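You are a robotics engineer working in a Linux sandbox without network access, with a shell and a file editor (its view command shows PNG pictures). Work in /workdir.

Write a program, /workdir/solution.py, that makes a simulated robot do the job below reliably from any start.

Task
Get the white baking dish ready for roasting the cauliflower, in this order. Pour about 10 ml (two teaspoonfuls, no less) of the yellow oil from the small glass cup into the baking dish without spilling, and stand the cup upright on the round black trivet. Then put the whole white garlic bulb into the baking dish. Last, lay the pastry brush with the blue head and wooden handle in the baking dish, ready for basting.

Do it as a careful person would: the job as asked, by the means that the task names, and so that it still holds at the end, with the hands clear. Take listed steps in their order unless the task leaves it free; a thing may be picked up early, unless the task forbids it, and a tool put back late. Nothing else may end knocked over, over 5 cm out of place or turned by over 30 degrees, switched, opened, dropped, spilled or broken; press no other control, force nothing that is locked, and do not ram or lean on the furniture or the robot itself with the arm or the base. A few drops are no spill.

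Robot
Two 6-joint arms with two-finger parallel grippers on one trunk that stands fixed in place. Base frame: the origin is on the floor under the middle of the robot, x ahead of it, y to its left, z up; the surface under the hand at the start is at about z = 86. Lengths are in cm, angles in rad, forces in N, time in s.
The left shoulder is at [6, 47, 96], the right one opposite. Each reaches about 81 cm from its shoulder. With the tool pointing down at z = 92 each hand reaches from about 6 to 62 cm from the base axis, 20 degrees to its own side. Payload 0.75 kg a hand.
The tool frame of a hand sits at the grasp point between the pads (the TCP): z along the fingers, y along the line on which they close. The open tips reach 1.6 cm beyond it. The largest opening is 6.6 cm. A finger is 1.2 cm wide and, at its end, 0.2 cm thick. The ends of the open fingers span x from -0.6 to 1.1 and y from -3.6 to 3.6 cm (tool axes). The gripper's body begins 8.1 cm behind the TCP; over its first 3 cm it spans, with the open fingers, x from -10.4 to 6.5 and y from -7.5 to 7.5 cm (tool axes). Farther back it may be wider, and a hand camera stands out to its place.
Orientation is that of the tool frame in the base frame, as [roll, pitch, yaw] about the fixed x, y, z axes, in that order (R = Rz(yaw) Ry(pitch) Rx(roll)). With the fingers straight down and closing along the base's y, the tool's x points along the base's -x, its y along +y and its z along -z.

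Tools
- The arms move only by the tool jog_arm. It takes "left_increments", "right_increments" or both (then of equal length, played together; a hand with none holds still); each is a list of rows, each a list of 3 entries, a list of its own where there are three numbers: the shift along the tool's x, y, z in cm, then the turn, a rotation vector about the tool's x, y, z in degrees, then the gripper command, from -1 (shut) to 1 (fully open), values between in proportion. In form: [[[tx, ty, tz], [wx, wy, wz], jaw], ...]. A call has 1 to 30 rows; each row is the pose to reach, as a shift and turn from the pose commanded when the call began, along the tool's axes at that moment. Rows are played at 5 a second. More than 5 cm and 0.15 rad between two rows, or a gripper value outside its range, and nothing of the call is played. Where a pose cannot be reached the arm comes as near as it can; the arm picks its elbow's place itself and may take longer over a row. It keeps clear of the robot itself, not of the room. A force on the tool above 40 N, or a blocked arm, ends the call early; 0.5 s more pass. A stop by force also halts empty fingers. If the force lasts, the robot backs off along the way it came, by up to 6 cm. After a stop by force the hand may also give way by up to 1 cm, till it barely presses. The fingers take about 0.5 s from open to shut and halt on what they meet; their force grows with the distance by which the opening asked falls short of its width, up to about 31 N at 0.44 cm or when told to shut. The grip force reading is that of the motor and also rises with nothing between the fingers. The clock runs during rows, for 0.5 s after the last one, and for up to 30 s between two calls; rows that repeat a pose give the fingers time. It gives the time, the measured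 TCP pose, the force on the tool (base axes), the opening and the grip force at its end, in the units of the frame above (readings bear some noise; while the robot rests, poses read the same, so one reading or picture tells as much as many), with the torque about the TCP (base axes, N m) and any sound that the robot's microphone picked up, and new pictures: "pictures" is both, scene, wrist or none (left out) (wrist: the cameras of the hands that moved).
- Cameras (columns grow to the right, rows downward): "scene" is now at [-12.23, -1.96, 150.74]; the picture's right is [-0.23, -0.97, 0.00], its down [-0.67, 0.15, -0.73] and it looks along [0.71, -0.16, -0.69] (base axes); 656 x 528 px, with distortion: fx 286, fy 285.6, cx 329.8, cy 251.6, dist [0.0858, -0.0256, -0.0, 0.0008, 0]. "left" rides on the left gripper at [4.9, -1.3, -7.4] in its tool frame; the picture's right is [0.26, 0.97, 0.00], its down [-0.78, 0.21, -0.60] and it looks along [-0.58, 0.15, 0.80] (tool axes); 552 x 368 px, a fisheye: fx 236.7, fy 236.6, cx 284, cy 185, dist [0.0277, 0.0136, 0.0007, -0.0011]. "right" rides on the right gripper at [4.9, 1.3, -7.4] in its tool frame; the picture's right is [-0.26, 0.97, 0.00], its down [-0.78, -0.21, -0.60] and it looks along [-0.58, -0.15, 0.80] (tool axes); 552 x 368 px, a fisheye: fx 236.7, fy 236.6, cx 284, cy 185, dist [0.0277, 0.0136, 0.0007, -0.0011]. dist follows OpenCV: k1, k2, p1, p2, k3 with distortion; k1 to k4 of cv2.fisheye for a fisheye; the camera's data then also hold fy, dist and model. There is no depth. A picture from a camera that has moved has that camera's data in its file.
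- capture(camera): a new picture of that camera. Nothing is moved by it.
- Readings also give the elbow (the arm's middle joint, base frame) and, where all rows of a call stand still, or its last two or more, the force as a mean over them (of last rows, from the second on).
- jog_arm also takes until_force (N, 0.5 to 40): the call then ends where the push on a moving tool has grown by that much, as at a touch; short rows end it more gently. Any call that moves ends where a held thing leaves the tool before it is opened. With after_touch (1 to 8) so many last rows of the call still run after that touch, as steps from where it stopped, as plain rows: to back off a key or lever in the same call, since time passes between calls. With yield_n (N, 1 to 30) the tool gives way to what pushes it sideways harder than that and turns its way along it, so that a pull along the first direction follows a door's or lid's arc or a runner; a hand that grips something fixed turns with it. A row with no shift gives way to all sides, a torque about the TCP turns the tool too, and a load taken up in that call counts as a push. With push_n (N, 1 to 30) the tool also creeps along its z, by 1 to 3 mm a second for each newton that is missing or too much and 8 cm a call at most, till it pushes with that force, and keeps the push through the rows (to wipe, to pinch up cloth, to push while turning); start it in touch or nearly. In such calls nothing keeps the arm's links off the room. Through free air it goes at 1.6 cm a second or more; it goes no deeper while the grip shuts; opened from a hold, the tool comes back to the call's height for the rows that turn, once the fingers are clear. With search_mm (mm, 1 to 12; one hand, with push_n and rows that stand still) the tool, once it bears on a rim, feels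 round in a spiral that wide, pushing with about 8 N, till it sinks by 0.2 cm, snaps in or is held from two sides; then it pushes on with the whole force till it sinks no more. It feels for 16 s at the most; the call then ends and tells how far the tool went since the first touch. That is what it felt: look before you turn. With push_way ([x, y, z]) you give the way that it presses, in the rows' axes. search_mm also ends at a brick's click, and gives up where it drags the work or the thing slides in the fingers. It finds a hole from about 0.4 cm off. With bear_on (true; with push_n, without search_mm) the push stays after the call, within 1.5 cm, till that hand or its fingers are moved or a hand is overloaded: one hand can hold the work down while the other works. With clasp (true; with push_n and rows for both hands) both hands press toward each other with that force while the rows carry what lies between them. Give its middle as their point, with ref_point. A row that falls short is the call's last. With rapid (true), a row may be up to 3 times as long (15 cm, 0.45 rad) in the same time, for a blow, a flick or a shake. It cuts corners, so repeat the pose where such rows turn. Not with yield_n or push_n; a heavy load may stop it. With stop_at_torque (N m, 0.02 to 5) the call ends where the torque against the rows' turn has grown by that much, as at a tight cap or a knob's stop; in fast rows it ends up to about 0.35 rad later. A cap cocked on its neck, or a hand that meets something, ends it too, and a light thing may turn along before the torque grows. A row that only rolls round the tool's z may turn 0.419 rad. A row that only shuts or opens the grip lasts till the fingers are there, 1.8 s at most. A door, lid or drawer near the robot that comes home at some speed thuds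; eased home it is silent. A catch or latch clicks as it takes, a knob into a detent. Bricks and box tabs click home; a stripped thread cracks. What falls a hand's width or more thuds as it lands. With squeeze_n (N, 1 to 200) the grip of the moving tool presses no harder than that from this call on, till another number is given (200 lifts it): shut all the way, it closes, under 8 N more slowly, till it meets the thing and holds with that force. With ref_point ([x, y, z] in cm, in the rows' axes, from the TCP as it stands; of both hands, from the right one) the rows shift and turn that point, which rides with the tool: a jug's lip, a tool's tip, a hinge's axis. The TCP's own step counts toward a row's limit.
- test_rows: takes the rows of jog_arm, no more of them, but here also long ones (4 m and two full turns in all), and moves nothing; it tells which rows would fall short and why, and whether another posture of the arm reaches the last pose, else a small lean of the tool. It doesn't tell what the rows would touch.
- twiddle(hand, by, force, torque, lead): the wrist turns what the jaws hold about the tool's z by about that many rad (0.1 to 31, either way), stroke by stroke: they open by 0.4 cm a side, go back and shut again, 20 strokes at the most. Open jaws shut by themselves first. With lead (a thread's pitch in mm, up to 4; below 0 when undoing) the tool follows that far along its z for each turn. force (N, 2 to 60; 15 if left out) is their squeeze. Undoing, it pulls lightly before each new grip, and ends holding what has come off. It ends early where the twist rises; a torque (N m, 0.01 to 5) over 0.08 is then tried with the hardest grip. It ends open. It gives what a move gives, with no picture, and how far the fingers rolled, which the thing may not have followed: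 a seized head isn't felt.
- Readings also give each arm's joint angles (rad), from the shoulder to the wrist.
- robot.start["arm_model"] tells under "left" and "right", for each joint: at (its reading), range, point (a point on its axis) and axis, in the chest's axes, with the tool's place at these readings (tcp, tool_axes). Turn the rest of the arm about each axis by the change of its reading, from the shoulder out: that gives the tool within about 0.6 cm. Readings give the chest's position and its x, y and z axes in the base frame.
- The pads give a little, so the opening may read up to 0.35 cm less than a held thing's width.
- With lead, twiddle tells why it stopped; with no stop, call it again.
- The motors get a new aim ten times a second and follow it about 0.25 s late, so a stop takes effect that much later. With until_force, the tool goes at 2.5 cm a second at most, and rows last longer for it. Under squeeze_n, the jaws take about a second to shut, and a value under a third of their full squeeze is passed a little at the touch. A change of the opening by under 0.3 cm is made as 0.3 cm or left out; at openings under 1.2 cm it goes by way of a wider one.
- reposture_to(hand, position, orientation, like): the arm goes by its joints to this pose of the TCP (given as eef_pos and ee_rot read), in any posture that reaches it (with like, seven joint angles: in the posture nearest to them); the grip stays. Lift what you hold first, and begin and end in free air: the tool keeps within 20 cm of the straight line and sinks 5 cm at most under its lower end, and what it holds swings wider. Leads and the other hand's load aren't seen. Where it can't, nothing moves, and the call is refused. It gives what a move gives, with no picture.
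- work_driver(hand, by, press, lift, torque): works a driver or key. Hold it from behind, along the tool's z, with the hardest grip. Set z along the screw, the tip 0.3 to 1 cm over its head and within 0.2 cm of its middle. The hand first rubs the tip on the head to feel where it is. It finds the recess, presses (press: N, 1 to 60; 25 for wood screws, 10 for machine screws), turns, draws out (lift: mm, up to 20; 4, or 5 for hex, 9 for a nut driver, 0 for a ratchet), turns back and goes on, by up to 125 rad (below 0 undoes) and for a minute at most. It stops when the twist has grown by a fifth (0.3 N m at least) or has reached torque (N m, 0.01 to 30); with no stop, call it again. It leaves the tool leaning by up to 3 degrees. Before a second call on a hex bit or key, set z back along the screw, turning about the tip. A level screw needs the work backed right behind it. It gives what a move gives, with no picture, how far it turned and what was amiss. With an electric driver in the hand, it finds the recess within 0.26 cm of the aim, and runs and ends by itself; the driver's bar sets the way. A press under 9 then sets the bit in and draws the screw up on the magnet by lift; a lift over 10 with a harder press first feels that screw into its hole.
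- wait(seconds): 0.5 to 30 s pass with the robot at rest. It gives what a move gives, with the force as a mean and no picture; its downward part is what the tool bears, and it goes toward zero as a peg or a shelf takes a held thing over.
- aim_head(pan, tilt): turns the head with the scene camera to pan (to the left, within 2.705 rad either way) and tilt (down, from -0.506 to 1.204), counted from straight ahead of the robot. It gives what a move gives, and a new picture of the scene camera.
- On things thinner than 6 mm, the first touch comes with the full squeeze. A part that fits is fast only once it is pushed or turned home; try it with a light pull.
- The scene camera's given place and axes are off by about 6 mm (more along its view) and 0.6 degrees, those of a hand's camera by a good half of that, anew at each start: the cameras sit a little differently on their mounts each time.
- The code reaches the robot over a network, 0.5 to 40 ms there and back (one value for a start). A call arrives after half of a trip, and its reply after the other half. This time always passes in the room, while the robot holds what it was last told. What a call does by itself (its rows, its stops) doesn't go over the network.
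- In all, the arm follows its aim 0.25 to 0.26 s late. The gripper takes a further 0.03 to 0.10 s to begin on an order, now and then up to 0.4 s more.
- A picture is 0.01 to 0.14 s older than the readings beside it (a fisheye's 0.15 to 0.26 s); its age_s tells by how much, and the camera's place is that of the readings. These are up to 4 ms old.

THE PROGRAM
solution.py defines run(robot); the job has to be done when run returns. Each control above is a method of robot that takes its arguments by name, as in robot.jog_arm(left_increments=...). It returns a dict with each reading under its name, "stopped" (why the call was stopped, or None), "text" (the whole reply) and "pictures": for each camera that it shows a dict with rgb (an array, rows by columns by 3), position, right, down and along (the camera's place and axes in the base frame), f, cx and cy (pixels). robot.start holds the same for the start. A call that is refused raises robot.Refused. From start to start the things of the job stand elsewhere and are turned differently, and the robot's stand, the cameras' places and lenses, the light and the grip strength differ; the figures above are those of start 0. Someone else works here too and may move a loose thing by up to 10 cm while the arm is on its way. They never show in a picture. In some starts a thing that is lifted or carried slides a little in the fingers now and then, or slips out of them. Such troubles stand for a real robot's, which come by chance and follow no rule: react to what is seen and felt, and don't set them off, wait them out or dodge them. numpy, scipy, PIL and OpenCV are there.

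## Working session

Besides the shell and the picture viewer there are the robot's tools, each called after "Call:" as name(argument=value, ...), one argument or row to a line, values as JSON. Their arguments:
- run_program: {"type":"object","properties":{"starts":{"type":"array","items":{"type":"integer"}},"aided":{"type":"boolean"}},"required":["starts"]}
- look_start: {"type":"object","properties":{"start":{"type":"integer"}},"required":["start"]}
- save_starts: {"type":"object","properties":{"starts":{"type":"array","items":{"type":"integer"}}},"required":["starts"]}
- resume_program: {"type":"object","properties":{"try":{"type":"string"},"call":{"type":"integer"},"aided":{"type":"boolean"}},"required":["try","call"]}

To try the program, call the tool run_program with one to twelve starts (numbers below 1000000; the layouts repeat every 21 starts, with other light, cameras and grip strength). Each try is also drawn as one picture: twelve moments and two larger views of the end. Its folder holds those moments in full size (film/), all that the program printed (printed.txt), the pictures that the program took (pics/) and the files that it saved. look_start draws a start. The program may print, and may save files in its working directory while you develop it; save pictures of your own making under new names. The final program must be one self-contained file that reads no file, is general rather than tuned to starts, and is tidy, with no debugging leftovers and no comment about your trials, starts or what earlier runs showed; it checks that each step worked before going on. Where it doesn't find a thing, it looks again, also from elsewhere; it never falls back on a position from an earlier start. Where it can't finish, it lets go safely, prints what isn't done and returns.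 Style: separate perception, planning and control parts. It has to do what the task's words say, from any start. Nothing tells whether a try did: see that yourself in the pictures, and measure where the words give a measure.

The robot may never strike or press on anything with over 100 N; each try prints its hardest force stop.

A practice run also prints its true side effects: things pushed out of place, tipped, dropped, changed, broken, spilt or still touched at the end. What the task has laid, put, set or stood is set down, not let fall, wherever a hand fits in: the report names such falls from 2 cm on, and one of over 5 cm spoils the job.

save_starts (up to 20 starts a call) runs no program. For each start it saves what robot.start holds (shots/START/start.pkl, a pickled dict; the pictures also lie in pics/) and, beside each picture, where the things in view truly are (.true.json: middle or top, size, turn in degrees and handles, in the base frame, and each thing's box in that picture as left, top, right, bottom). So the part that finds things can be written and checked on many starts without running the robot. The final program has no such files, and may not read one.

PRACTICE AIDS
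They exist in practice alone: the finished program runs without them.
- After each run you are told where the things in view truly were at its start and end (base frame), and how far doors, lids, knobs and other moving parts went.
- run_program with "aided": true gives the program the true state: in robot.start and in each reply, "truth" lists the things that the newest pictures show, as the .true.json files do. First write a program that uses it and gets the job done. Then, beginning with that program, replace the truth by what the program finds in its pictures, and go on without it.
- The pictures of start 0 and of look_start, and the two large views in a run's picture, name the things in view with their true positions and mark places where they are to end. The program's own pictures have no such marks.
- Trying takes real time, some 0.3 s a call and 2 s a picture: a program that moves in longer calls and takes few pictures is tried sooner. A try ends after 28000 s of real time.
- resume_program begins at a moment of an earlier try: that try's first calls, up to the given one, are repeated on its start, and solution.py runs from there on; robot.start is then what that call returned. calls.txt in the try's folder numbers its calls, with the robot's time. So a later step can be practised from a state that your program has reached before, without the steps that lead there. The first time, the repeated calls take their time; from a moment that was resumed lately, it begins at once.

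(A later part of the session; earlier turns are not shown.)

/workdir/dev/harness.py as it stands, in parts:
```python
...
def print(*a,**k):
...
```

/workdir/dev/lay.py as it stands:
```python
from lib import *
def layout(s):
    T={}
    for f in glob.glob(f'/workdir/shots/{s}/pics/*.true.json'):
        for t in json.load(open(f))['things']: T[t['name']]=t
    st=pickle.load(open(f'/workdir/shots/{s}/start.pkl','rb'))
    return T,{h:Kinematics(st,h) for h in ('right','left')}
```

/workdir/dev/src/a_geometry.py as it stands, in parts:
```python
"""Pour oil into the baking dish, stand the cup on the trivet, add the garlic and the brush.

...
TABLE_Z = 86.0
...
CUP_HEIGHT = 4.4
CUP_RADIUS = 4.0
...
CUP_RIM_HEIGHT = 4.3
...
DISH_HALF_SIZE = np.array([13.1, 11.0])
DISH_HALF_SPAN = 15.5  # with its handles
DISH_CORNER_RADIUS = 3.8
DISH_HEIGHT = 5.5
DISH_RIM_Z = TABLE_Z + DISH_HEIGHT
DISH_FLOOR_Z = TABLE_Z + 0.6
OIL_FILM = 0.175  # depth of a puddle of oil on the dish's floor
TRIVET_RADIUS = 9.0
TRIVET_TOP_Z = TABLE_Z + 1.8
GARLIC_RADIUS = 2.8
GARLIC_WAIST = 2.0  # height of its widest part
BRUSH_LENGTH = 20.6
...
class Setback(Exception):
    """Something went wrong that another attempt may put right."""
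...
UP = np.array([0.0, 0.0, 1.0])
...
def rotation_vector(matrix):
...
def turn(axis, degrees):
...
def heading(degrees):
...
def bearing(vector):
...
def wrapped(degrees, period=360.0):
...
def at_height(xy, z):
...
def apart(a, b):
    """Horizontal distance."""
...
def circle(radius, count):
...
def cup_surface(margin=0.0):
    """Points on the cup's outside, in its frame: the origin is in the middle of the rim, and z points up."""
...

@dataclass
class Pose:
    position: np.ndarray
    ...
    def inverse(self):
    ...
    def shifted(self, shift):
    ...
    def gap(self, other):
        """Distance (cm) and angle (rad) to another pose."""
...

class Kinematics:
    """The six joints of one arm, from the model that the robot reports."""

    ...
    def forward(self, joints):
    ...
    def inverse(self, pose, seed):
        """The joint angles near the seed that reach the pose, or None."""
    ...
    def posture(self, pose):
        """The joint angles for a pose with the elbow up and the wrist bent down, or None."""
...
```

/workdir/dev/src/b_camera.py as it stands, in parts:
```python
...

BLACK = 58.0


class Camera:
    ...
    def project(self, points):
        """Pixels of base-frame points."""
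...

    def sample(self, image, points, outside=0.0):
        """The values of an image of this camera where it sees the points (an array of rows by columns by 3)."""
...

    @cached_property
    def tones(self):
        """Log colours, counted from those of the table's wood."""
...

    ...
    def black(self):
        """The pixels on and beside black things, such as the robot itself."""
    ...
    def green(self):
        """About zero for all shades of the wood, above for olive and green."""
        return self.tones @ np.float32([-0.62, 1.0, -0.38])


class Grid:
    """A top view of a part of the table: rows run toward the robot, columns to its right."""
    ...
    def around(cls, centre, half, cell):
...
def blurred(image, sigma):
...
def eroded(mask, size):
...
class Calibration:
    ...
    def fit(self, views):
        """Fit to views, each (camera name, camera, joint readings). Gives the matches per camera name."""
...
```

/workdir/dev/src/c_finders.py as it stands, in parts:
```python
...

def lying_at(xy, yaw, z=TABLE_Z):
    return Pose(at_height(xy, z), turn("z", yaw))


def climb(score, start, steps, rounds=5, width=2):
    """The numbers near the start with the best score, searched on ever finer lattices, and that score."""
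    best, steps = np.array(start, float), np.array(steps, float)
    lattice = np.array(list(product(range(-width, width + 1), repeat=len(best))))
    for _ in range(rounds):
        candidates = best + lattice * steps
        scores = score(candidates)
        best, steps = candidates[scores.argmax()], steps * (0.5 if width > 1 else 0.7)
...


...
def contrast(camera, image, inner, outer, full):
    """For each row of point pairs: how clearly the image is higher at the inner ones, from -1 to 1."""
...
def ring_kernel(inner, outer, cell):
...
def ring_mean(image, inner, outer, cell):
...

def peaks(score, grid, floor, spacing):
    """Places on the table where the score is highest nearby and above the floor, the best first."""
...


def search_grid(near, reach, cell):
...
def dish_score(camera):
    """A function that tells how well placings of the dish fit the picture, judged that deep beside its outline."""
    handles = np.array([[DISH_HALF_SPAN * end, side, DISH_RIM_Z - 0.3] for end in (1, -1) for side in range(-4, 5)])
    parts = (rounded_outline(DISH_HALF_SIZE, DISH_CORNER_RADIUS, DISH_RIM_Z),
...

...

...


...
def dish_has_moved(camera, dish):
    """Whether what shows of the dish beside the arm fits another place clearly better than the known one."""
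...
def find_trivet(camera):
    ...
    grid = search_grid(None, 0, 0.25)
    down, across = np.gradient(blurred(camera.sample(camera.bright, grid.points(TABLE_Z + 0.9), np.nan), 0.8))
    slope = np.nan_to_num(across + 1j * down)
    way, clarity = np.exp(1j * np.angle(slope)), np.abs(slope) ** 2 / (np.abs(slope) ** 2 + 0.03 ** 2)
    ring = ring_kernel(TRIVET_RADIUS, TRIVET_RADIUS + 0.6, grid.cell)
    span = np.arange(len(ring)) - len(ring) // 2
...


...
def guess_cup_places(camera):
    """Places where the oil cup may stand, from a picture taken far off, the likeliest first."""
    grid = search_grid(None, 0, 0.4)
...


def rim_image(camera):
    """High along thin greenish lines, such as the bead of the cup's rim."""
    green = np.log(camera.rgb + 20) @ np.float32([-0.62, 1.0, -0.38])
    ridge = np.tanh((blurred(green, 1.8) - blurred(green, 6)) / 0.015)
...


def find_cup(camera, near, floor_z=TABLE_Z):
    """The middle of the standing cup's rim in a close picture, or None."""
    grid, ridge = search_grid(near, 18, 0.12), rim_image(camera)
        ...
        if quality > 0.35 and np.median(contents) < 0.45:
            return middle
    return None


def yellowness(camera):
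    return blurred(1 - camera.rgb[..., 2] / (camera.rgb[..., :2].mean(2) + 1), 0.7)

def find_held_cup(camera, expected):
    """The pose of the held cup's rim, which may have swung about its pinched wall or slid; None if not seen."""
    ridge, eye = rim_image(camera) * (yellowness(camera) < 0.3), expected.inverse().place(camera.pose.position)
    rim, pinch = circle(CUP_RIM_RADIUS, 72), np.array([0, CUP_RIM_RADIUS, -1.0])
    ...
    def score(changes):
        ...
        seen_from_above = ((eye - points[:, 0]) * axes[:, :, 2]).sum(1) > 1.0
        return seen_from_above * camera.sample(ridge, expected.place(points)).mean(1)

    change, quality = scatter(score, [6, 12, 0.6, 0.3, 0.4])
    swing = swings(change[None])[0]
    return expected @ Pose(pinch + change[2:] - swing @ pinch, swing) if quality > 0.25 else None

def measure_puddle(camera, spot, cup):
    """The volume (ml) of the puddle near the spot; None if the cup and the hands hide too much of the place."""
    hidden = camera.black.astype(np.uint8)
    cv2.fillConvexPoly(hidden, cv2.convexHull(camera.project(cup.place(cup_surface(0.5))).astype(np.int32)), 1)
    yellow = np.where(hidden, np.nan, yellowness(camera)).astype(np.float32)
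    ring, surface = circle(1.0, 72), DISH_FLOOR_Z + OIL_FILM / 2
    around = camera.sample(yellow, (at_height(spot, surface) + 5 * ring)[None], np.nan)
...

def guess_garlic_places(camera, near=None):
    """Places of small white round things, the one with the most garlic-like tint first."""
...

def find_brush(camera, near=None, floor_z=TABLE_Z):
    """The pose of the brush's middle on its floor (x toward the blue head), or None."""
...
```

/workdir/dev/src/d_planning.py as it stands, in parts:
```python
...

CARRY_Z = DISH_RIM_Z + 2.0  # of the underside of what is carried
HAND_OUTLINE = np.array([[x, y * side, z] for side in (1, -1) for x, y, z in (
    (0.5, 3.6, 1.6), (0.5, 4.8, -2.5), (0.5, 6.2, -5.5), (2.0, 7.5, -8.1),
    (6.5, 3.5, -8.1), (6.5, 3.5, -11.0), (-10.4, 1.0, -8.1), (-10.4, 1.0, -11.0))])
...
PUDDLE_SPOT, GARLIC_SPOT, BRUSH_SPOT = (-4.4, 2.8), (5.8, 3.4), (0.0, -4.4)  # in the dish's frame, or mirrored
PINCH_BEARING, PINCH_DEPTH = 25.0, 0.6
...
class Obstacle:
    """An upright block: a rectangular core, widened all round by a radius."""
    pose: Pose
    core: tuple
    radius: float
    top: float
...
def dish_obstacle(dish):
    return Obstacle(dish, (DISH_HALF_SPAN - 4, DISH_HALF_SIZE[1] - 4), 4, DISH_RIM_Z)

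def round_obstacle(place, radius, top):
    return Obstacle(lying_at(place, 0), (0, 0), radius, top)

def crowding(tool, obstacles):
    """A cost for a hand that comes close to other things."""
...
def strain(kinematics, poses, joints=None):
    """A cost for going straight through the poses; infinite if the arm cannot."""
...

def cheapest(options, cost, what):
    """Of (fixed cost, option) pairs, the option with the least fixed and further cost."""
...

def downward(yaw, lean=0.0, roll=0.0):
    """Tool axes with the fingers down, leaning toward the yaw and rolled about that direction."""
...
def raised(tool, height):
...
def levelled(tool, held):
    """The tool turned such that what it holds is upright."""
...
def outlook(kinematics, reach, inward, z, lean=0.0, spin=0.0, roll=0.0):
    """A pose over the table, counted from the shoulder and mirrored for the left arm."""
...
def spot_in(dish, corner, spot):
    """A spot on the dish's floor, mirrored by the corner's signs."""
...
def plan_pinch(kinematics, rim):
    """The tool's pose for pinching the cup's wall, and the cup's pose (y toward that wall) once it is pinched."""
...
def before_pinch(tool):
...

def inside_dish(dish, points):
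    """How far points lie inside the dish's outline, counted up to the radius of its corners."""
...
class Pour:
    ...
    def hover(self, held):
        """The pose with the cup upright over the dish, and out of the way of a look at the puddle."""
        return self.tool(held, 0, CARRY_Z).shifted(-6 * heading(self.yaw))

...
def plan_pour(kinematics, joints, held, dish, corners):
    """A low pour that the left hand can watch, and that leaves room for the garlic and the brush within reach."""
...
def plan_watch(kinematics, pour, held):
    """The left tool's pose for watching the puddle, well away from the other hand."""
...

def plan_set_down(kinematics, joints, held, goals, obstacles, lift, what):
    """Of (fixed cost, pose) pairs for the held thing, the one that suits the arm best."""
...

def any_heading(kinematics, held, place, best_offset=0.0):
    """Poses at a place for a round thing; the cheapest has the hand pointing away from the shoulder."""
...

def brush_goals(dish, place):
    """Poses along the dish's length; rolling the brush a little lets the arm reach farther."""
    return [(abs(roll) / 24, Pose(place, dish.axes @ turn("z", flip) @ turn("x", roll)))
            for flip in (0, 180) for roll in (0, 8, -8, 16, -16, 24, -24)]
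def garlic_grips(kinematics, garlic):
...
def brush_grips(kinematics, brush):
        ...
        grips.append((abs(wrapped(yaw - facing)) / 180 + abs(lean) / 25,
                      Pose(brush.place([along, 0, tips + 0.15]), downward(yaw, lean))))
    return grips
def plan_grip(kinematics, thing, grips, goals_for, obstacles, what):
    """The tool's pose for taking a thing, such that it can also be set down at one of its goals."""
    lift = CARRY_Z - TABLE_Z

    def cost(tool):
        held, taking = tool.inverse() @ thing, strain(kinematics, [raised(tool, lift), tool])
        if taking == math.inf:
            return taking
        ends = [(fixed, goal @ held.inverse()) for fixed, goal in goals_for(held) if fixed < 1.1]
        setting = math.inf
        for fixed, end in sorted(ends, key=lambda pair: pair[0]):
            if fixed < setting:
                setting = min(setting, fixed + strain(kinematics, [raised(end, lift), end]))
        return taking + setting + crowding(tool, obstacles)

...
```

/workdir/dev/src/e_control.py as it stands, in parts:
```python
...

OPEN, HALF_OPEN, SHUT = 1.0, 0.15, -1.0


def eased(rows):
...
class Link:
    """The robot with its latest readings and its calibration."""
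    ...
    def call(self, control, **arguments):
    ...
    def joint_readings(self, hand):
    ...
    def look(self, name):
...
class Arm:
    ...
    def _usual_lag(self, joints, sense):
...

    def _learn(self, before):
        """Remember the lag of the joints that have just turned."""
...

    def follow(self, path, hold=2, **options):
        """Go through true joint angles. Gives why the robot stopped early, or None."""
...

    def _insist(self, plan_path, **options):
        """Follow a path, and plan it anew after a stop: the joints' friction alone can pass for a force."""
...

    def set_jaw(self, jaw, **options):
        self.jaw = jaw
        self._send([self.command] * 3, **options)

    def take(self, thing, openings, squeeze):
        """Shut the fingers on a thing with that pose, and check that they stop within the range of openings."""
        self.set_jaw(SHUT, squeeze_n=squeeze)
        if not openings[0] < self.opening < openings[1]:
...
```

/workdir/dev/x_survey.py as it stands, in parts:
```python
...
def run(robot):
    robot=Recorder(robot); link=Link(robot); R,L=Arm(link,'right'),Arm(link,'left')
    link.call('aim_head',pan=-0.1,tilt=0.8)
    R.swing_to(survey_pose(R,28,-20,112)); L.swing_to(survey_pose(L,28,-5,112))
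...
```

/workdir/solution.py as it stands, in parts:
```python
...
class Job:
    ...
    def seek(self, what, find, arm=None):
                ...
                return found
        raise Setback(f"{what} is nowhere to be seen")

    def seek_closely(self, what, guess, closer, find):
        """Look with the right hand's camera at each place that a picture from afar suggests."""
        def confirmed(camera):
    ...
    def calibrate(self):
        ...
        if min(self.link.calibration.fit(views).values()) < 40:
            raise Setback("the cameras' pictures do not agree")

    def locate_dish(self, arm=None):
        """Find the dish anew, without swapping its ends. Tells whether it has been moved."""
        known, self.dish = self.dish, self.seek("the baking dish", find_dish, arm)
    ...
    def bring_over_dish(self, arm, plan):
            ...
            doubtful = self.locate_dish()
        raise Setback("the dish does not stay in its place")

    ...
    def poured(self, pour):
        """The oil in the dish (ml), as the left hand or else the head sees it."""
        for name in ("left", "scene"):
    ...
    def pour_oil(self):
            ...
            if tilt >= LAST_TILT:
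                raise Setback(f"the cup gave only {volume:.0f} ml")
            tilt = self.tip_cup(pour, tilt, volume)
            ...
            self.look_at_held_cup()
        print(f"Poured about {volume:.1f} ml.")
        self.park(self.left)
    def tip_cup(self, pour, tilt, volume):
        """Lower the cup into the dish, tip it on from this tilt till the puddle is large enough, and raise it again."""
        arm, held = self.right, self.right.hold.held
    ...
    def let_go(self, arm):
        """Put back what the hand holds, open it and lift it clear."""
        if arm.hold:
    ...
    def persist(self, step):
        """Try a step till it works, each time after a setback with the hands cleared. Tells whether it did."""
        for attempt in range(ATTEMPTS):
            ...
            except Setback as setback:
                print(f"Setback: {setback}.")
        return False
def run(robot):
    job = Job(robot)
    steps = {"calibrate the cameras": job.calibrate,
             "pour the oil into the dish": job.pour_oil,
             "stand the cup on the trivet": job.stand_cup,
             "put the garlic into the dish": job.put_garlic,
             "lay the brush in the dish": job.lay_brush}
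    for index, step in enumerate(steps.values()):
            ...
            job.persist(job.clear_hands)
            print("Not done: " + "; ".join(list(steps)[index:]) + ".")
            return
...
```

```bash
cd /workdir/dev; cp -r src src_027; python - <<'E'
def edit(p,*pairs):
    s=open(p).read()
    for a,b in pairs:
        if isinstance(a,tuple):
            i=s.index(a[0]); j=s.index(a[1],i) if a[1] else len(s); s=s[:i]+b+s[j:]
        else:
            assert s.count(a)==1,(p,a,s.count(a)); s=s.replace(a,b)
    open(p,'w').write(s)

edit('src/a_geometry.py',
('''class Kinematics:''','''def lying_at(xy, yaw, z=TABLE_Z):
    return Pose(at_height(xy, z), turn("z", yaw))


def inside_dish(dish, points, half_size=DISH_HALF_SIZE):
    """How far points lie inside the dish's outline, counted up to the radius of its corners."""
    flat = np.abs(dish.inverse().place(points)[..., :2]) - half_size + DISH_CORNER_RADIUS
    return DISH_CORNER_RADIUS - np.linalg.norm(np.maximum(flat, 0), axis=-1)


class Kinematics:'''),
('DISH_HALF_SPAN = 15.5  # with its handles','DISH_HALF_SPAN = np.array([15.5, 11.0])  # with its handles'))

edit('src/b_camera.py',
('''    @cached_property
    def tones(self):''','''    def covered(self, points):
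        """The pixels within the outline of a convex body."""
        mask = np.zeros(self.rgb.shape[:2], np.uint8)
        return cv2.fillConvexPoly(mask, cv2.convexHull(self.project(points).astype(np.int32)), 1) > 0

    def crossing(self, points, z):
        """Where the lines of sight to the points pass that height."""
        sight = self.pose.position - points
        return points + sight * (z - points[..., 2:]) / sight[..., 2:]

    @cached_property
    def tones(self):'''),
('''        return self.tones @ np.float32([-0.62, 1.0, -0.38])
''','''        return self.tones @ GREEN_AXIS

    @cached_property
    def yellow(self):
        """The share of blue that is missing: zero on white, high on the oil."""
        return blurred(1 - self.rgb[..., 2] / (self.rgb[..., :2].mean(2) + 1), 0.7)
'''),
('BLACK = 58.0\n','BLACK = 58.0\nGREEN_AXIS = np.float32([-0.62, 1.0, -0.38])\n'))

edit('src/c_finders.py',
(('def lying_at','def climb'),''),
('[[DISH_HALF_SPAN * end, side, DISH_RIM_Z - 0.3] for end in (1, -1) for side in range(-4, 5)]','[[DISH_HALF_SPAN[0] * end, y, DISH_RIM_Z - 0.3] for end in (1, -1) for y in range(-4, 5)]'),
('''def peaks(score''','''def edges(seen, faint):
    """The direction of a top view's slope, as a complex number, and how clear it is, from 0 to 1."""
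    down, across = np.nan_to_num(np.gradient(blurred(seen, 0.8)))
    return np.exp(1j * np.arctan2(down, across)), 1 - faint ** 2 / (down ** 2 + across ** 2 + faint ** 2)


def peaks(score'''),
(('    down, across = np.gradient(blurred(camera.sample(camera.bright','    ring = ring_kernel(TRIVET'),
'''    way, clarity = edges(camera.sample(camera.bright, grid.points(TABLE_Z + 0.9), np.nan), 0.03)
'''),
('green = np.log(camera.rgb + 20) @ np.float32([-0.62, 1.0, -0.38])','green = np.log(camera.rgb + 20) @ GREEN_AXIS'),
('''"""The middle of the standing cup's rim in a close picture, or None."""''','''"""The pose of the standing cup's rim in a close picture, or None."""'''),
('''            return middle
''','''            return Pose(middle, np.eye(3))
'''),
(('def yellowness','def find_held_cup'),''),
('(yellowness(camera) < 0.3)','(camera.yellow < 0.3)'),
('''        return seen_from_above * camera.sample(ridge, expected.place(points)).mean(1)
''','''        pixels = camera.project(expected.place(points))
        lengths = np.clip(np.linalg.norm(pixels - np.roll(pixels, 1, 1), axis=-1), 1e-3, 25)
        return seen_from_above * np.average(camera.sample(ridge, expected.place(points)), 1, lengths)
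'''),
('swing) if quality > 0.25 else None','swing) if quality > 0.18 else None'),
(('    hidden = camera.black.astype','    ring, surface ='),'''    yellow = np.where(camera.black | camera.covered(cup.place(cup_surface(0.5))), np.nan, camera.yellow)
'''),
(('def guess_garlic_places','def find_brush'),'''def guess_garlic_places(camera, dish, near=None):
    """Places of small white round things beside the dish, the one with the most garlic-like tint first."""
    grid, middle = search_grid(near, 16, 0.25), (GARLIC_WAIST + 0.3) * UP
    points = grid.points(TABLE_Z) + middle
    white = np.clip(camera.sample(camera.bright, points), 0.1, 0.7)
    score = ring_mean(white, 0, GARLIC_RADIUS - 0.3, grid.cell) - ring_mean(white, 3.4, 4.4, grid.cell)
    beside = inside_dish(dish, [points, camera.crossing(points, DISH_RIM_Z)], DISH_HALF_SPAN).max(0) < -0.5
    places = at_height(peaks(blurred(score, 1) * beside, grid, 0.25, 3), TABLE_Z)
    tint, disc = camera.warm - 3 * camera.green, np.r_[circle(0.7, 16), circle(1.4, 16)] + middle
    return sorted(places, key=lambda place: -np.median(camera.sample(tint, (place + disc)[None])))


def find_garlic(camera, near, dish):
    """The garlic's pose in a close picture from above, or None. It is round and, unlike a heap of salt, smooth."""
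    edge, grain = circle(1.0, 54), np.abs(blurred(camera.bright, 0.7) - blurred(camera.bright, 2.5))

    def score(places):
        waists = at_height(places, TABLE_Z + GARLIC_WAIST)[:, None]
        return contrast(camera, camera.bright, waists + edge * (GARLIC_RADIUS - 0.35),
                        waists + edge * (GARLIC_RADIUS + 0.05), 0.5)

    for guess in guess_garlic_places(camera, dish, near)[:3]:
        place, quality = climb(score, guess[:2], [0.2, 0.2], rounds=3, width=5)
        skin = at_height(place, TABLE_Z + GARLIC_WAIST) + np.array([0.6, 1.0, 1.4, 1.8])[:, None, None] * edge
        if quality - 8 * np.median(camera.sample(grain, skin)) > 0.38:
            return lying_at(place, 0)
    return None


def find_garlic_in_dish(camera, dish):
    """Its place, or None. White on white, it shows as a cluster of edges that run every way."""
    grid = Grid.around(dish.position, 14, 0.2)
    points = grid.points(DISH_FLOOR_Z + 2.5)
    way, clarity = edges(camera.sample(np.log(camera.rgb[..., 0] + 8), points), 0.02)
    clarity *= camera.sample(eroded((camera.yellow < 0.2) & ~camera.black, 5), points)
    clarity *= inside_dish(dish, camera.crossing(points, DISH_RIM_Z)) > 1.2
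    disc = ring_kernel(0, GARLIC_RADIUS, grid.cell)
    found = peaks(fftconvolve(clarity, disc, "same") - np.abs(fftconvolve(clarity * way ** 2, disc, "same")), grid, 0.37, 5)
    return at_height(found[0], DISH_FLOOR_Z) if len(found) else None


'''),
)
s=open('src/c_finders.py').read()+'''

def find_brush_in_dish(camera, dish):
    """Its pose, if its middle lies well within the dish's rim; else None."""
    brush = find_brush(camera, dish.position, DISH_FLOOR_Z)
    return brush if brush is not None and inside_dish(dish, brush.position) > 2.5 else None
'''
open('src/c_finders.py','w').write(s)

edit('src/d_planning.py',
('(DISH_HALF_SPAN - 4, DISH_HALF_SIZE[1] - 4), 4,','DISH_HALF_SPAN - DISH_CORNER_RADIUS, DISH_CORNER_RADIUS,'),
('    core: tuple\n','    core: np.ndarray\n'),
('Obstacle(lying_at(place, 0), (0, 0), radius, top)','Obstacle(lying_at(place, 0), np.zeros(2), radius, top)'),
(('def cheapest','def downward'),'''def least_cost(options, cost):
    """Of (fixed cost, option) pairs: the least sum of fixed and further cost, and the option that has it."""
    least, best = math.inf, None
    for fixed, option in sorted(options, key=lambda pair: pair[0]):
        total = fixed + cost(option) if fixed < least else math.inf
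        if total < least:
            least, best = total, option
    return least, best


def cheapest(options, cost, what):
    best = least_cost(options, cost)[1]
    if best is None:
        raise Setback(f"{what} is out of reach")
    return best


'''),
(('def inside_dish','@dataclass\nclass Pour'),''),
(('def plan_set_down','def any_heading'),'''def hovering(goal, held, height=0.0):
    """The tool's pose that has the held thing over a goal, high enough to pass over the dish."""
    return raised(goal, CARRY_Z - DISH_FLOOR_Z + height) @ held.inverse()


def setting_down(kinematics, joints, held, obstacles=()):
    """A function that gives the cost of carrying the held thing from these joint angles to a goal."""
    here = kinematics.forward(joints)

    def cost(goal):
        tool = goal @ held.inverse()
        return strain(kinematics, [here, raised(tool, LIFT), tool], joints) + crowding(tool, obstacles)

    return cost


'''.split('\n\n\n',1)[1]),
('CARRY_Z = DISH_RIM_Z + 2.0  # of the underside of what is carried\n','LIFT = DISH_HEIGHT + 2.0  # what is carried passes over the dish\n'),
('self.tool(held, 0, CARRY_Z)','self.tool(held, 0, TABLE_Z + LIFT)'),
('''def brush_goals(dish, place):
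    """Poses along the dish's length; rolling the brush a little lets the arm reach farther."""
''','''def garlic_goals(kinematics, held, dish, corner):
    """Poses in the dish's four quarters; the one beside the oil leaves a dry lane for the brush."""
    quarters = {(1, 1): 0.0, (1, -1): 1.0, (-1, 1): 1.5, (-1, -1): 2.0}
    return [(fixed + extra, goal) for quarter, extra in quarters.items()
            for fixed, goal in any_heading(kinematics, held, spot_in(dish, np.multiply(corner, quarter), GARLIC_SPOT))]


def brush_goals(dish, side):
    """Poses along the dish, away from the garlic's side; rolling the brush a little lets the arm reach farther."""
    place = spot_in(dish, (1, side), BRUSH_SPOT)
'''),
('tips + 0.15','tips + 0.05'),
(('    lift = CARRY_Z - TABLE_Z\n',None),'''    def cost(tool):
        above, held = raised(tool, LIFT), tool.inverse() @ thing
        taking = strain(kinematics, [above, tool]) + crowding(tool, obstacles)
        if taking == math.inf:
            return taking
        return taking + least_cost(goals_for(held), setting_down(kinematics, kinematics.posture(above), held))[0]

    return cheapest(grips, cost, what)

'''),
)

edit('src/e_control.py',
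(('    def _learn','    def follow'),'''    def _learn(self):
        """Remember how far the joints have come to rest from their commands."""
        lag = self.link.joint_readings(self.hand) - self.command
        surprise = np.clip(lag - self._usual_lag(self.joints, self.sense), -0.03, 0.03)
        cells = self.sense.astype(int), range(6)
        self.learned_lag[cells] += 0.6 * (surprise - self.learned_lag[cells])

    def _play(self, rows, jaws, **options):
        """Play joint commands as the rows of one call. Gives why the robot stopped early, or None."""
        origin = self.kinematics.forward(self.command).inverse()
        steps = [origin @ self.kinematics.forward(row) for row in rows]
        increments = [[step.position.tolist(), np.degrees(rotation_vector(step.axes)).tolist(), float(jaw)]
                      for step, jaw in zip(steps, jaws)]
        reply = self.link.call("jog_arm", **{self.hand + "_increments": increments}, pictures="none", **options)
        self.command = self.link.joint_readings(self.hand) if reply["stopped"] else rows[-1]
        return reply["stopped"]

'''),
(('    def follow','    def _insist'),'''    def follow(self, path, hold=2):
        """Go through true joint angles, and stay at the last for so many rows. Gives why it stopped early, or None."""
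        rows = [self.command]
        for command in self._commands(path):
            last = rows[-1]
            distance, angle = self.kinematics.forward(last).gap(self.kinematics.forward(command))
            count = math.ceil(max(distance / 4.6, angle / 0.135, 1e-6))
            rows += [last + (command - last) * (k + 1) / count for k in range(count)]
        rows = rows[1:] + rows[-1:] * hold
        for first in range(0, len(rows), 30):
            stopped = self._play(rows[first:first + 30], [self.jaw] * 30)
            if stopped:
                return stopped
        self._learn()
        return None

'''),
(('    def set_jaw','    def take'),'''    def set_jaw(self, jaw, **options):
        """Open or shut the fingers in small steps, so that they do not flick what lies between them."""
        jaws = [*np.linspace(2 * self.opening / WIDEST - 1, jaw, 7)[1:].clip(SHUT, OPEN), jaw, jaw]
        self.jaw = jaw
        self._play([self.command] * len(jaws), jaws, **options)

'''),
('OPEN, HALF_OPEN, SHUT = 1.0, 0.15, -1.0\n','OPEN, HALF_OPEN, SHUT = 1.0, 0.15, -1.0\nWIDEST = 6.6\n'),
)
E
cat > src/f_job.py <<'E'

# ======================================================================================
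# The job
# ======================================================================================

OIL_AIM, OIL_ENOUGH, OIL_LEAST = 12.2, 11.7, 10.7  # ml; 10 and a margin for the error of the measure
OIL_PER_DEGREE = 0.85
FIRST_TILT, LAST_TILT = 25.0, 90.0
ATTEMPTS = 5
HEAD_PANS, HEAD_TILT = (-0.1, -0.55, 0.35), 0.8
PARKING = {"right": (28, -20, 112), "left": (28, -5, 112)}
OUTLOOKS = {
    "left": [(34, 25, 109), (40, 25, 101, 0, 50), (40, 30, 101, 0, -50), (46, 40, 104, -15),
             (46, 35, 102, 25, 0, 20), (38, 30, 102, 10, 0, -20)],
    "right": [(35, 10, 110), (42, 15, 102, 0, 50), (42, 8, 102, 0, -50), (46, 25, 106, -15), (54, 28, 101, 5),
              (60, 22, 100, 28, 0, -20), (57, 15, 100, 25, 0, 20), (56, 12, 100, 10)]}


class Job:
    def __init__(self, robot):
        self.link = Link(robot)
        self.right, self.left = Arm(self.link, "right"), Arm(self.link, "left")
        self.pan = self.dish = self.trivet = None
        self.corners = list(product((1, -1), repeat=2))  # where in the dish the oil may go; only one once it is chosen
        self.garlic_lifted = self.brush_lifted = False
        self.garlic_side = None  # the sign of its y in the dish's frame

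    # ---- looking

    def park(self, arm):
        pose = outlook(arm.kinematics, *PARKING[arm.hand])
        if arm.pose.gap(pose)[0] > 3:
            arm.swing_to(pose)

    def scene(self, pan=HEAD_PANS[0]):
        if pan != self.pan:
            self.link.call("aim_head", pan=pan, tilt=HEAD_TILT)
            self.pan = pan
        return self.link.look("scene")

    def head_views(self):
        return (self.scene(pan) for pan in HEAD_PANS)

    def all_views(self, arm):
        """Pictures from ever other places: a free arm gets out of the head's way, and then looks too."""
        self.park(arm)
        yield from self.head_views()
        for numbers in OUTLOOKS[arm.hand]:
            arm.swing_to(outlook(arm.kinematics, *numbers))
            yield self.link.look(arm.hand)

    def views_past(self, arm):
        """Pictures of the head, for which a hand that holds something rises out of the way if need be."""
        yield self.scene()
        arm.move(raised(arm.pose, 12), pace=2.0)
        yield from self.head_views()

    def close_views(self, arm, poses):
        for pose in poses:
            if arm.kinematics.posture(pose) is not None:
                arm.swing_to(pose)
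                yield self.link.look(arm.hand)

    @staticmethod
    def first_found(find, views):
        return next((found for found in map(find, views) if found is not None), None)

    def seek(self, what, find, views):
        found = self.first_found(find, views)
        if found is None:
            raise Setback(f"{what} is nowhere to be seen")
        return found

    def seek_closely(self, what, guess, closer, find):
        """Look with the right hand's camera at each place that a picture from afar suggests."""
        arm = self.right

        def confirmed(place):
            return self.first_found(lambda camera: find(camera, place), self.close_views(arm, [closer(arm.kinematics, place)]))

        return self.seek(what, lambda camera: self.first_found(confirmed, guess(camera)[:2]), self.all_views(arm))

    def calibrate(self):
        self.park(self.right)
        self.park(self.left)
        views = [("scene", self.scene(), None)]
        for arm in (self.left, self.right):
            for numbers in OUTLOOKS[arm.hand]:
                arm.swing_to(outlook(arm.kinematics, *numbers))
                views.append((arm.hand, self.link.look(arm.hand), self.link.joint_readings(arm.hand)))
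            self.park(arm)
        if min(self.link.calibration.fit(views).values()) < 40:
            raise Setback("the cameras' pictures do not agree")

    def locate_dish(self, views):
        """Find the dish anew, without swapping its ends. Tells whether it has been moved."""
        known, self.dish = self.dish, self.seek("the baking dish", find_dish, views)
        if known is None:
            return True
        swing = wrapped(bearing(self.dish.axes[:, 0]) - bearing(known.axes[:, 0]), 180)
        self.dish = Pose(self.dish.position, turn("z", swing) @ known.axes)
        return apart(self.dish.position, known.position) > 1.0 or abs(swing) > 5

    # ---- taking and carrying

    def close_in(self, arm, what, find, thing, tool, stages):
        """Bring the tool to its grip by stages, each a shift from it, and after each see where the thing is by then.

        Gives the small change of the thing's pose that the tool has followed.
        """
        moved = Pose(np.zeros(3), np.eye(3))
        for index, shift in enumerate(stages):
            arm.settle((moved @ tool).shifted(shift), 0.3 if index else 1.0, pace=1.2 if index else 2.5)
            seen = find(self.link.look(arm.hand), thing.position)
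            if seen is None or apart(seen.position, thing.position) > 2.5:
                raise Setback(f"{what} is no longer where it was")
            moved = seen @ thing.inverse()
        arm.settle(moved @ tool, 0.3, tries=1, pace=0.7)
        return moved

    def bring_over_dish(self, arm, arrive):
        """Carry the held thing there by arrive(), and give its result; if the dish is moved meanwhile, go back and look."""
        start, doubtful = arm.pose, True
        for _ in range(ATTEMPTS):
            result = arrive()
            if not doubtful or not dish_has_moved(self.scene(), self.dish):
                return result
            self.park(self.left if arm is self.right else self.right)
            arm.move(start, pace=2.0)
            doubtful = self.locate_dish(self.head_views())
        raise Setback("the dish does not stay in its place")

    def lay_in_dish(self, arm, goals_for, jaw):
        """Lift what the hand has taken, and set it down at the best of its goals."""
        held = arm.hold.held
        arm.move(raised(arm.hold.origin, LIFT), pace=1.2)

        def arrive():
            goal = cheapest(goals_for(held), setting_down(arm.kinematics, arm.joints, held), "the dish")
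            arm.settle(raised(goal, LIFT) @ held.inverse(), 0.5, pace=2.0)
            return goal

        tool = self.bring_over_dish(arm, arrive) @ held.inverse()
        arm.move(raised(tool, 1.5), pace=1.2)
        arm.move(raised(tool, 0.1), pace=0.6)
        arm.release(jaw)
        arm.move(raised(arm.pose, LIFT + 1), pace=1.2)

    # ---- the oil

    def take_cup(self):
        arm = self.right
        arm.jaw = HALF_OPEN
        self.locate_dish(self.all_views(arm))
        self.trivet = self.seek("the trivet", find_trivet, self.all_views(arm))
        rim = self.seek_closely("the oil cup", guess_cup_places, cup_outlook, find_cup)
        tool, cup = plan_pinch(arm.kinematics, rim.position)
        back = before_pinch(tool).position - tool.position
        moved = self.close_in(arm, "the cup", find_cup, rim, tool, [back, 0.45 * back])
        arm.take(moved @ cup, (0.08, 1.6), 200)
        arm.move(raised(before_pinch(moved @ tool), LIFT - 3), pace=1.0)

    def look_at_held_cup(self):
        """Measure how the cup hangs in the fingers, and give that pose."""
        arm = self.right
        rim = find_held_cup(self.link.look("right"), arm.pose @ arm.hold.held)
        if rim is not None:
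            arm.hold.held = arm.pose.inverse() @ rim
        return arm.hold.held

    def carry_cup(self, plan):
        """Go to the tool pose that plan(held) gives with its result; plan anew there, as the cup may slide on the way."""
        for _ in range(2):
            hover, result = plan(self.look_at_held_cup())
            self.right.settle(hover, 0.5, pace=2.0)
        return result

    def poured(self, pour):
        """The oil in the dish (ml), as the left hand or else the head sees it."""
        cup = self.right.pose @ self.right.hold.held
        return self.seek("the dish's floor", lambda camera: measure_puddle(camera, pour.spot, cup),
                         map(self.link.look, ("left", "scene")))

    def pour_oil(self):
        arm = self.right
        self.take_cup()

        def plan(held):
            way = plan_pour(self.link.kinematics, arm.joints, held, self.dish, self.corners)
            return way.hover(held), way

        def arrive():
            way = self.carry_cup(plan)
            self.left.swing_to(plan_watch(self.left.kinematics, way, arm.hold.held))
            return way

        pour = self.bring_over_dish(arm, arrive)
        self.corners = [pour.corner]
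        tilt, volume = FIRST_TILT, self.poured(pour)
        while volume < OIL_LEAST:
            if tilt >= LAST_TILT:
                raise Setback(f"the cup gave only {volume:.0f} ml")
            tilt = self.tip_cup(pour, tilt, volume)
            volume = self.poured(pour)
        print(f"Poured about {volume:.1f} ml.")
        self.park(self.left)

    def tip_cup(self, pour, tilt, volume):
        """Lower the cup into the dish, tip it on from this tilt till the puddle is large enough, and raise it again."""
        arm, held = self.right, self.look_at_held_cup()
        arm.move(pour.tool(held, FIRST_TILT - 8, DISH_RIM_Z + 0.8), turn_pace=4.0)
        arm.move(pour.tool(held, FIRST_TILT), pace=1.0)
        while volume < OIL_ENOUGH and tilt < LAST_TILT:
            tilt += np.clip((OIL_AIM - volume) / OIL_PER_DEGREE, 1.0, 3.0)
            arm.move(pour.tool(held, tilt), turn_pace=2.0, hold=12)
            volume = max(volume, self.poured(pour))
        arm.move(pour.tool(held, FIRST_TILT), turn_pace=4.0)
        arm.move(pour.tool(held, FIRST_TILT - 8, DISH_RIM_Z + 0.8), pace=1.0)
        arm.move(pour.hover(held), turn_pace=4.0)
        return tilt

    def cup_is_on_trivet(self):
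        arm = self.right
        self.trivet = self.seek("the trivet", find_trivet, self.all_views(arm))
        poses = [raised(closer(arm.kinematics, self.trivet), 2) for closer in (cup_outlook, top_outlook)]
        rim = self.first_found(lambda camera: find_cup(camera, self.trivet, TRIVET_TOP_Z), self.close_views(arm, poses))
        return rim is not None and apart(rim.position, self.trivet) < TRIVET_RADIUS - 3

    def stand_cup(self):
        arm = self.right
        if not arm.hold:
            if self.cup_is_on_trivet():
                return
            self.take_cup()
        obstacles = [dish_obstacle(self.dish)]
        obstacles += [round_obstacle(place, GARLIC_RADIUS, TABLE_Z + GARLIC_HEIGHT)
                      for place in guess_garlic_places(self.scene(), self.dish)[:1]]

        def plan(held):
            goals = any_heading(arm.kinematics, held, self.trivet + CUP_RIM_HEIGHT * UP, PINCH_BEARING)
            best = cheapest(goals, setting_down(arm.kinematics, arm.joints, held, obstacles), "the trivet")
            return raised(best, LIFT) @ held.inverse(), best @ held.inverse()

        for _ in range(ATTEMPTS):
            tool = self.carry_cup(plan)
            known, self.trivet = self.trivet, self.seek("the trivet", find_trivet, self.views_past(arm))
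            if apart(known, self.trivet) < 2.0:
                break
        arm.move(raised(tool, 1.2), pace=1.2)
        arm.move(raised(tool, -0.15), pace=0.5)
        arm.release(HALF_OPEN)
        arm.move(before_pinch(arm.pose), pace=1.0)
        arm.move(raised(arm.pose, 6))
        if not self.cup_is_on_trivet():
            raise Setback("the cup does not stand on the trivet")

    # ---- the garlic and the brush

    def garlic_is_in_dish(self):
        self.locate_dish(self.all_views(self.right))
        place = self.first_found(lambda camera: find_garlic_in_dish(camera, self.dish), self.head_views())
        if place is not None:
            self.garlic_side = math.copysign(1, self.dish.inverse().place(place)[1])
        return place is not None

    def put_garlic(self):
        arm = self.right
        arm.jaw = OPEN
        if self.garlic_lifted and self.garlic_is_in_dish():
            return
        self.locate_dish(self.all_views(arm))

        def find(camera, near):
            return find_garlic(camera, near, self.dish)

        def goals_for(held):
            return garlic_goals(arm.kinematics, held, self.dish, self.corners[0])

        garlic = self.seek_closely("the garlic", lambda camera: guess_garlic_places(camera, self.dish), top_outlook, find)
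        obstacles = [dish_obstacle(self.dish), round_obstacle(self.trivet, TRIVET_RADIUS, TRIVET_TOP_Z),
                     round_obstacle(self.trivet, CUP_RADIUS, TRIVET_TOP_Z + CUP_HEIGHT)]
        tool = plan_grip(arm.kinematics, garlic, garlic_grips(arm.kinematics, garlic), goals_for, obstacles, "the garlic")
        moved = self.close_in(arm, "the garlic", find, garlic, tool, [6 * UP, 3.5 * UP])
        arm.take(moved @ garlic, (4.0, 6.3), 20)
        self.garlic_lifted = True
        self.lay_in_dish(arm, goals_for, OPEN)
        if not self.garlic_is_in_dish():
            raise Setback("the garlic is not in the dish")

    def brush_is_in_dish(self):
        self.locate_dish(self.all_views(self.left))
        return self.first_found(lambda camera: find_brush_in_dish(camera, self.dish), self.head_views()) is not None

    def lay_brush(self):
        arm = self.left
        arm.jaw = HALF_OPEN
        if self.brush_lifted and self.brush_is_in_dish():
            return
        self.locate_dish(self.all_views(arm))

        def goals_for(_):
            return brush_goals(self.dish, self.garlic_side)

        brush = self.seek("the brush", find_brush, self.all_views(arm))
        tool = plan_grip(arm.kinematics, brush, brush_grips(arm.kinematics, brush), goals_for,
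                         [dish_obstacle(self.dish)], "the brush")
        arm.swing_to(raised(tool, 12))
        moved = self.close_in(arm, "the brush", find_brush, brush, tool, [6 * UP, 2.5 * UP])
        arm.take(moved @ brush, (0.7, 3.0), 200)
        self.brush_lifted = True
        self.lay_in_dish(arm, goals_for, -0.1)
        if not self.brush_is_in_dish():
            raise Setback("the brush is not in the dish")

    # ---- setbacks

    def let_go(self, arm):
        """Put back what the hand holds, open it and lift it clear."""
        if arm.hold:
            origin = arm.hold.origin
            above, upright = raised(origin, LIFT), levelled(arm.pose, arm.hold.held)
            arm.move(raised(upright, above.position[2] - upright.position[2]), pace=1.2, turn_pace=4.0)
            arm.move(above, pace=2.0)
            arm.move(origin, pace=0.8)
        if arm.jaw == SHUT:
            arm.release(OPEN if arm.opening > 2.5 else HALF_OPEN)
        if arm.pose.position[2] < TABLE_Z + 12:
            arm.move(raised(arm.pose, TABLE_Z + 13 - arm.pose.position[2]), pace=1.2)

    def clear_hands(self):
        for arm in (self.left, self.right):
            self.let_go(arm)
            self.park(arm)

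    def persist(self, step):
        """Try a step till it works, each time after a setback with the hands cleared. Tells whether it did."""
        for attempt in range(ATTEMPTS):
            try:
                if attempt:
                    self.clear_hands()
                step()
                return True
            except Setback as setback:
                print(f"Setback: {setback}.")
        return False


def run(robot):
    job = Job(robot)
    steps = {"calibrate the cameras": job.calibrate,
             "pour the oil into the dish": job.pour_oil,
             "stand the cup on the trivet": job.stand_cup,
             "put the garlic into the dish": job.put_garlic,
             "lay the brush in the dish": job.lay_brush}
    for index, step in enumerate(steps.values()):
        if not job.persist(step):
            job.persist(job.clear_hands)
            print("Not done: " + "; ".join(list(steps)[index:]) + ".")
            return
    print("Done.")
E
sed -i 's/^GARLIC_WAIST = 2.0/GARLIC_HEIGHT = 5.1\nGARLIC_WAIST = 2.0/' src/a_geometry.py
grep -n "CARRY_Z\|yellowness" src/*.py; sed -n '/^def setting_down/,$p' src/d_planning.py
```

```text
def setting_down(kinematics, joints, held, obstacles=()):
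    """A function that gives the cost of carrying the held thing from these joint angles to a goal."""
    here = kinematics.forward(joints)

    def cost(goal):
        tool = goal @ held.inverse()
        return strain(kinematics, [here, raised(tool, LIFT), tool], joints) + crowding(tool, obstacles)

    return cost


def any_heading(kinematics, held, place, best_offset=0.0):
    """Poses at a place for a round thing; the cheapest has the hand pointing away from the shoulder."""
    facing = bearing(place - kinematics.shoulder) + best_offset - bearing(held.inverse().axes[:, 1]) + 90
    return [(abs(offset) / 90, Pose(place, turn("z", facing + offset))) for offset in range(-120, 121, 15)]


def garlic_goals(kinematics, held, dish, corner):
    """Poses in the dish's four quarters; the one beside the oil leaves a dry lane for the brush."""
    quarters = {(1, 1): 0.0, (1, -1): 1.0, (-1, 1): 1.5, (-1, -1): 2.0}
    return [(fixed + extra, goal) for quarter, extra in quarters.items()
            for fixed, goal in any_heading(kinematics, held, spot_in(dish, np.multiply(corner, quarter), GARLIC_SPOT))]


def brush_goals(dish, side):
    """Poses along the dish, away from the garlic's side; rolling the brush a little lets the arm reach farther."""
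    place = spot_in(dish, (1, side), BRUSH_SPOT)
    return [(abs(roll) / 24, Pose(place, dish.axes @ turn("z", flip) @ turn("x", roll)))
            for flip in (0, 180) for roll in (0, 8, -8, 16, -16, 24, -24)]


def garlic_grips(kinematics, garlic):
    facing = bearing(garlic.position - kinematics.shoulder)
    return [(abs(offset) / 90 + lean / 25, Pose(garlic.position + 2.4 * UP, downward(facing + offset, lean)))
            for offset in range(-90, 91, 15) for lean in (0, 10, 20, 30)]


def brush_grips(kinematics, brush):
    facing, grips = bearing(brush.position - kinematics.shoulder), []
    for flip, lean in product((0, 180), (0, 10, -10, 20, -20, 30, -30)):
        yaw = bearing(brush.axes[:, 0]) + flip
        tips = 1.6 * math.cos(math.radians(lean)) + 0.9 * math.sin(math.radians(abs(lean)))
        along = 1.0 - 1.2 * math.sin(math.radians(lean)) * (1 if flip == 0 else -1)
        grips.append((abs(wrapped(yaw - facing)) / 180 + abs(lean) / 25,
                      Pose(brush.place([along, 0, tips + 0.05]), downward(yaw, lean))))
    return grips


def plan_grip(kinematics, thing, grips, goals_for, obstacles, what):
    """The tool's pose for taking a thing, such that it can also be set down at one of its goals."""
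    def cost(tool):
        above, held = raised(tool, LIFT), tool.inverse() @ thing
        taking = strain(kinematics, [above, tool]) + crowding(tool, obstacles)
        if taking == math.inf:
            return taking
        return taking + least_cost(goals_for(held), setting_down(kinematics, kinematics.posture(above), held))[0]

    return cheapest(grips, cost, what)
```

```bash
cd /workdir/dev; sed -i 's/inside_dish(dish, brush.position) > 2.5/inside_dish(dish, brush.position) > 1.5/' src/c_finders.py; cat > tp2.py <<'E'
from lay import *
from multiprocessing import Pool
def one(a):
    s,k_=a; T,K=layout(s); k=K['right']; l=K['left']; rng=np.random.default_rng(s*100+k_); out=f'{s}.{k_} '
    P={n:np.array(T[n]['centre'],float) for n in ('glass oil cup','baking dish','trivet','garlic bulb','pastry brush')}
    if k_:
        n=list(P)[k_-1]; d=rng.uniform(5,10)*heading(rng.uniform(0,360)); P[n]+=d; out+=f'{n[:6]}{d[:2].round()} '
    try:
        t0=time.time(); rim=at_height(P['glass oil cup'],90.3); dish=lying_at(P['baking dish'],T['baking dish']['yaw']); triv=at_height(P['trivet'],TRIVET_TOP_Z)
        tool,cup=plan_pinch(k,rim); held=tool.inverse()@cup; up=raised(before_pinch(tool),LIFT-3)
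        p=plan_pour(K,k.posture(up),held,dish,list(product((1,-1),repeat=2))); w=plan_watch(l,p,held); out+='pour %.0fs '%(time.time()-t0)
        c,g=least_cost(any_heading(k,held,triv+4.3*UP,PINCH_BEARING),setting_down(k,k.posture(p.hover(held)),held,[dish_obstacle(dish)])); out+='stand %.1f '%c
        t0=time.time(); garlic=lying_at(P['garlic bulb'],0); gf=lambda h: garlic_goals(k,h,dish,p.corner)
        tool=plan_grip(k,garlic,garlic_grips(k,garlic),gf,[dish_obstacle(dish),round_obstacle(triv,9,87.8),round_obstacle(triv,4,92.2)],'garlic'); h=tool.inverse()@garlic
        c,g=least_cost(gf(h),setting_down(k,k.posture(raised(tool,LIFT)),h)); loc=dish.inverse().place(g.position)[:2]
        out+='garlic %.1f q%s lean %.0f %.0fs '%(c,np.sign(loc*p.corner).astype(int),math.degrees(math.acos(min(1,-tool.axes[2,2]))),time.time()-t0)
        brush=lying_at(P['pastry brush'],T['pastry brush']['yaw']+180*(k_%2))
        for side in (np.sign(loc[1]),-np.sign(loc[1]))[:2 if k_==0 else 1]:
            t0=time.time(); bf=lambda h: brush_goals(dish,side)
            tool=plan_grip(l,brush,brush_grips(l,brush),bf,[dish_obstacle(dish)],'brush'); h=tool.inverse()@brush
            c,g=least_cost(bf(h),setting_down(l,l.posture(raised(tool,LIFT)),h)); out+='brush %.1f lean %.0f %.0fs '%(c,math.degrees(math.acos(min(1,-tool.axes[2,2]))),time.time()-t0)
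    except Setback as e: out+='FAIL '+str(e)
    return out
if __name__=='__main__':
    R=Pool(os.cpu_count()).map(one,[(s,k) for k in range(6) for s in range(21)],1)
    for r in R:
        if r.split()[0].endswith('.0') or 'FAIL' in r or 'inf' in r: print(r)
E
nproc; time python tp2.py
```

```text
2
0.0 pour 0s stand 0.9 garlic 0.0 q[1 1] lean 0 0s brush 0.0 lean 0 0s brush 1.0 lean 0 1s 
1.0 pour 0s stand 0.2 garlic 0.0 q[1 1] lean 0 0s brush 0.0 lean 20 0s brush 0.7 lean 20 1s 
2.0 pour 0s stand 0.5 garlic 0.0 q[1 1] lean 0 0s brush 0.0 lean 0 0s brush 0.7 lean 0 0s 
3.0 pour 0s stand 0.2 garlic 0.0 q[1 1] lean 10 0s brush 0.3 lean 0 0s brush 0.0 lean 20 0s 
4.0 pour 1s stand 0.7 garlic 0.0 q[1 1] lean 20 6s brush 0.0 lean 0 0s brush 0.0 lean 0 0s 
5.0 pour 0s stand 0.2 garlic 0.0 q[1 1] lean 20 3s brush 0.0 lean 10 0s brush 0.0 lean 20 0s 
6.0 pour 0s stand 1.6 garlic 0.0 q[1 1] lean 0 0s brush 0.0 lean 0 0s brush 1.0 lean 0 1s 
7.0 pour 0s stand 0.5 garlic 0.0 q[1 1] lean 0 0s brush 1.0 lean 0 1s brush 2.4 lean 30 2s 
8.0 pour 0s stand 0.4 garlic 0.0 q[1 1] lean 0 0s brush 0.7 lean 0 0s brush 1.0 lean 30 1s 
9.0 pour 0s stand 0.5 garlic 0.0 q[1 1] lean 0 0s brush 1.0 lean 10 1s brush 5.5 lean 30 2s 
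10.0 pour 0s stand 0.0 garlic 0.0 q[1 1] lean 0 0s brush 0.0 lean 0 0s brush 0.3 lean 0 0s 
11.0 pour 1s stand 0.5 garlic 2.0 q[-1 -1] lean 30 24s brush 0.0 lean 0 0s brush 0.0 lean 0 0s 
12.0 pour 0s stand 0.5 garlic 0.1 q[1 1] lean 0 0s brush 0.0 lean 20 1s brush 1.0 lean 20 1s 
13.0 pour 0s stand 0.6 garlic 0.0 q[1 1] lean 0 0s brush 0.0 lean 10 0s brush 0.0 lean 20 0s 
14.0 pour 1s stand 0.2 garlic 0.0 q[1 1] lean 0 0s brush 0.3 lean 20 0s brush 1.9 lean 20 1s 
15.0 pour 0s stand 0.7 garlic 0.0 q[1 1] lean 0 0s brush 0.3 lean 0 0s brush 1.0 lean 10 1s 
16.0 pour 0s stand 0.7 garlic 0.0 q[1 1] lean 10 0s brush 0.0 lean 0 0s brush 0.3 lean 0 0s 
17.0 pour 0s stand 0.7 garlic 0.0 q[1 1] lean 0 0s brush 0.0 lean 0 0s brush 0.7 lean 0 0s 
18.0 pour 0s stand 0.2 garlic 0.0 q[1 1] lean 10 0s brush 0.0 lean 30 1s brush 0.8 lean 30 1s 
19.0 pour 0s stand 0.0 garlic 0.0 q[1 1] lean 0 0s brush 1.3 lean 0 1s FAIL brush is out of reach
20.0 pour 0s stand 0.2 garlic 0.0 q[1 1] lean 0 0s brush 0.0 lean 0 0s brush 0.7 lean 0 0s 
0.1 glass [ 7. -2.] FAIL the cup is out of reach
6.1 glass [9. 0.] FAIL the cup is out of reach
9.1 glass [ 8. -3.] FAIL the cup is out of reach
11.1 glass [9. 4.] FAIL the cup is out of reach
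18.1 glass [8. 3.] FAIL the cup is out of reach
real	2m57.989s
user	5m33.250s
sys	0m0.235s
```

```bash
cd /workdir/dev; python - <<'E'
from lay import *
T,K=layout(11); k=K['right']
for n,t in T.items():
    if t.get('size'): print(n,t['centre'],t.get('yaw'),'r %.0f'%apart(t['centre'],k.shoulder))
print(k.shoulder,k.limits.T)
for d in np.arange(74,86,1.0):
    rim=at_height(k.shoulder+d*heading(20),90.3)
    try:
        tool,cup=plan_pinch(k,rim); print(d,'lean %.0f short %.1f'%(math.degrees(math.asin(np.dot(tool.axes[:,2],cup.axes[:,0]))),apart(cup.position,rim)),k.posture(tool),'low %.1f'%tool.place(HAND_OUTLINE)[:,2][[4,12]].min())
    except Setback: print(d,'no')
print(sorted(round(apart(layout(s)[0]['glass oil cup']['centre'],k.shoulder),1) for s in range(21)))
print(sorted(round(apart(layout(s)[0]['garlic bulb']['centre'],k.shoulder),1) for s in range(21)))
E
```

```text
glass oil cup [68.4, -10.6, 88.2] -23.0 r 72
baking dish [40.8, 11.9, 88.7] -89.0 r 68
trivet [38.9, -30.5, 86.9] -87.0 r 37
garlic bulb [30.7, -11.4, 88.6] 26.0 r 43
pastry brush [36.7, 36.1, 86.6] 2.0 r 89
salt dish [59.0, 11.0, 87.2] -91.0 r 79
teaspoon [57.5, -48.0, 86.7] -86.0 r 52
pepper dish [58.8, 0.2, 87.2] -90.0 r 71
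[  6.   -46.99  96.  ] [[-3.05 -1.82  0.03 -3.05 -1.83 -3.05]
 [ 3.05  1.22  3.11  3.05  2.2   3.05]]
74.0 lean 50 short 0.6 [ 0.35  0.97  0.79  0.32  0.53 -0.64] low 89.4
75.0 lean 50 short 0.6 [ 0.35  1.03  0.67  0.29  0.59 -0.6 ] low 89.4
76.0 lean 52 short 1.3 [ 0.35  1.05  0.64  0.22  0.54 -0.49] low 89.1
77.0 lean 54 short 1.4 [ 0.35  1.12  0.53  0.24  0.56 -0.51] low 88.7
78.0 no
79.0 no
80.0 no
81.0 no
82.0 no
83.0 no
84.0 no
85.0 no
[65.1, 66.3, 66.8, 67.0, 68.2, 68.4, 68.6, 69.4, 70.8, 70.8, 71.3, 71.8, 71.9, 72.2, 73.1, 73.9, 74.1, 75.0, 75.2, 75.6, 76.7]
[29.7, 29.8, 33.0, 33.3, 33.4, 34.2, 34.2, 35.3, 35.5, 36.6, 37.2, 37.7, 38.0, 38.7, 39.2, 39.6, 40.3, 42.4, 43.3, 43.5, 45.6]
```

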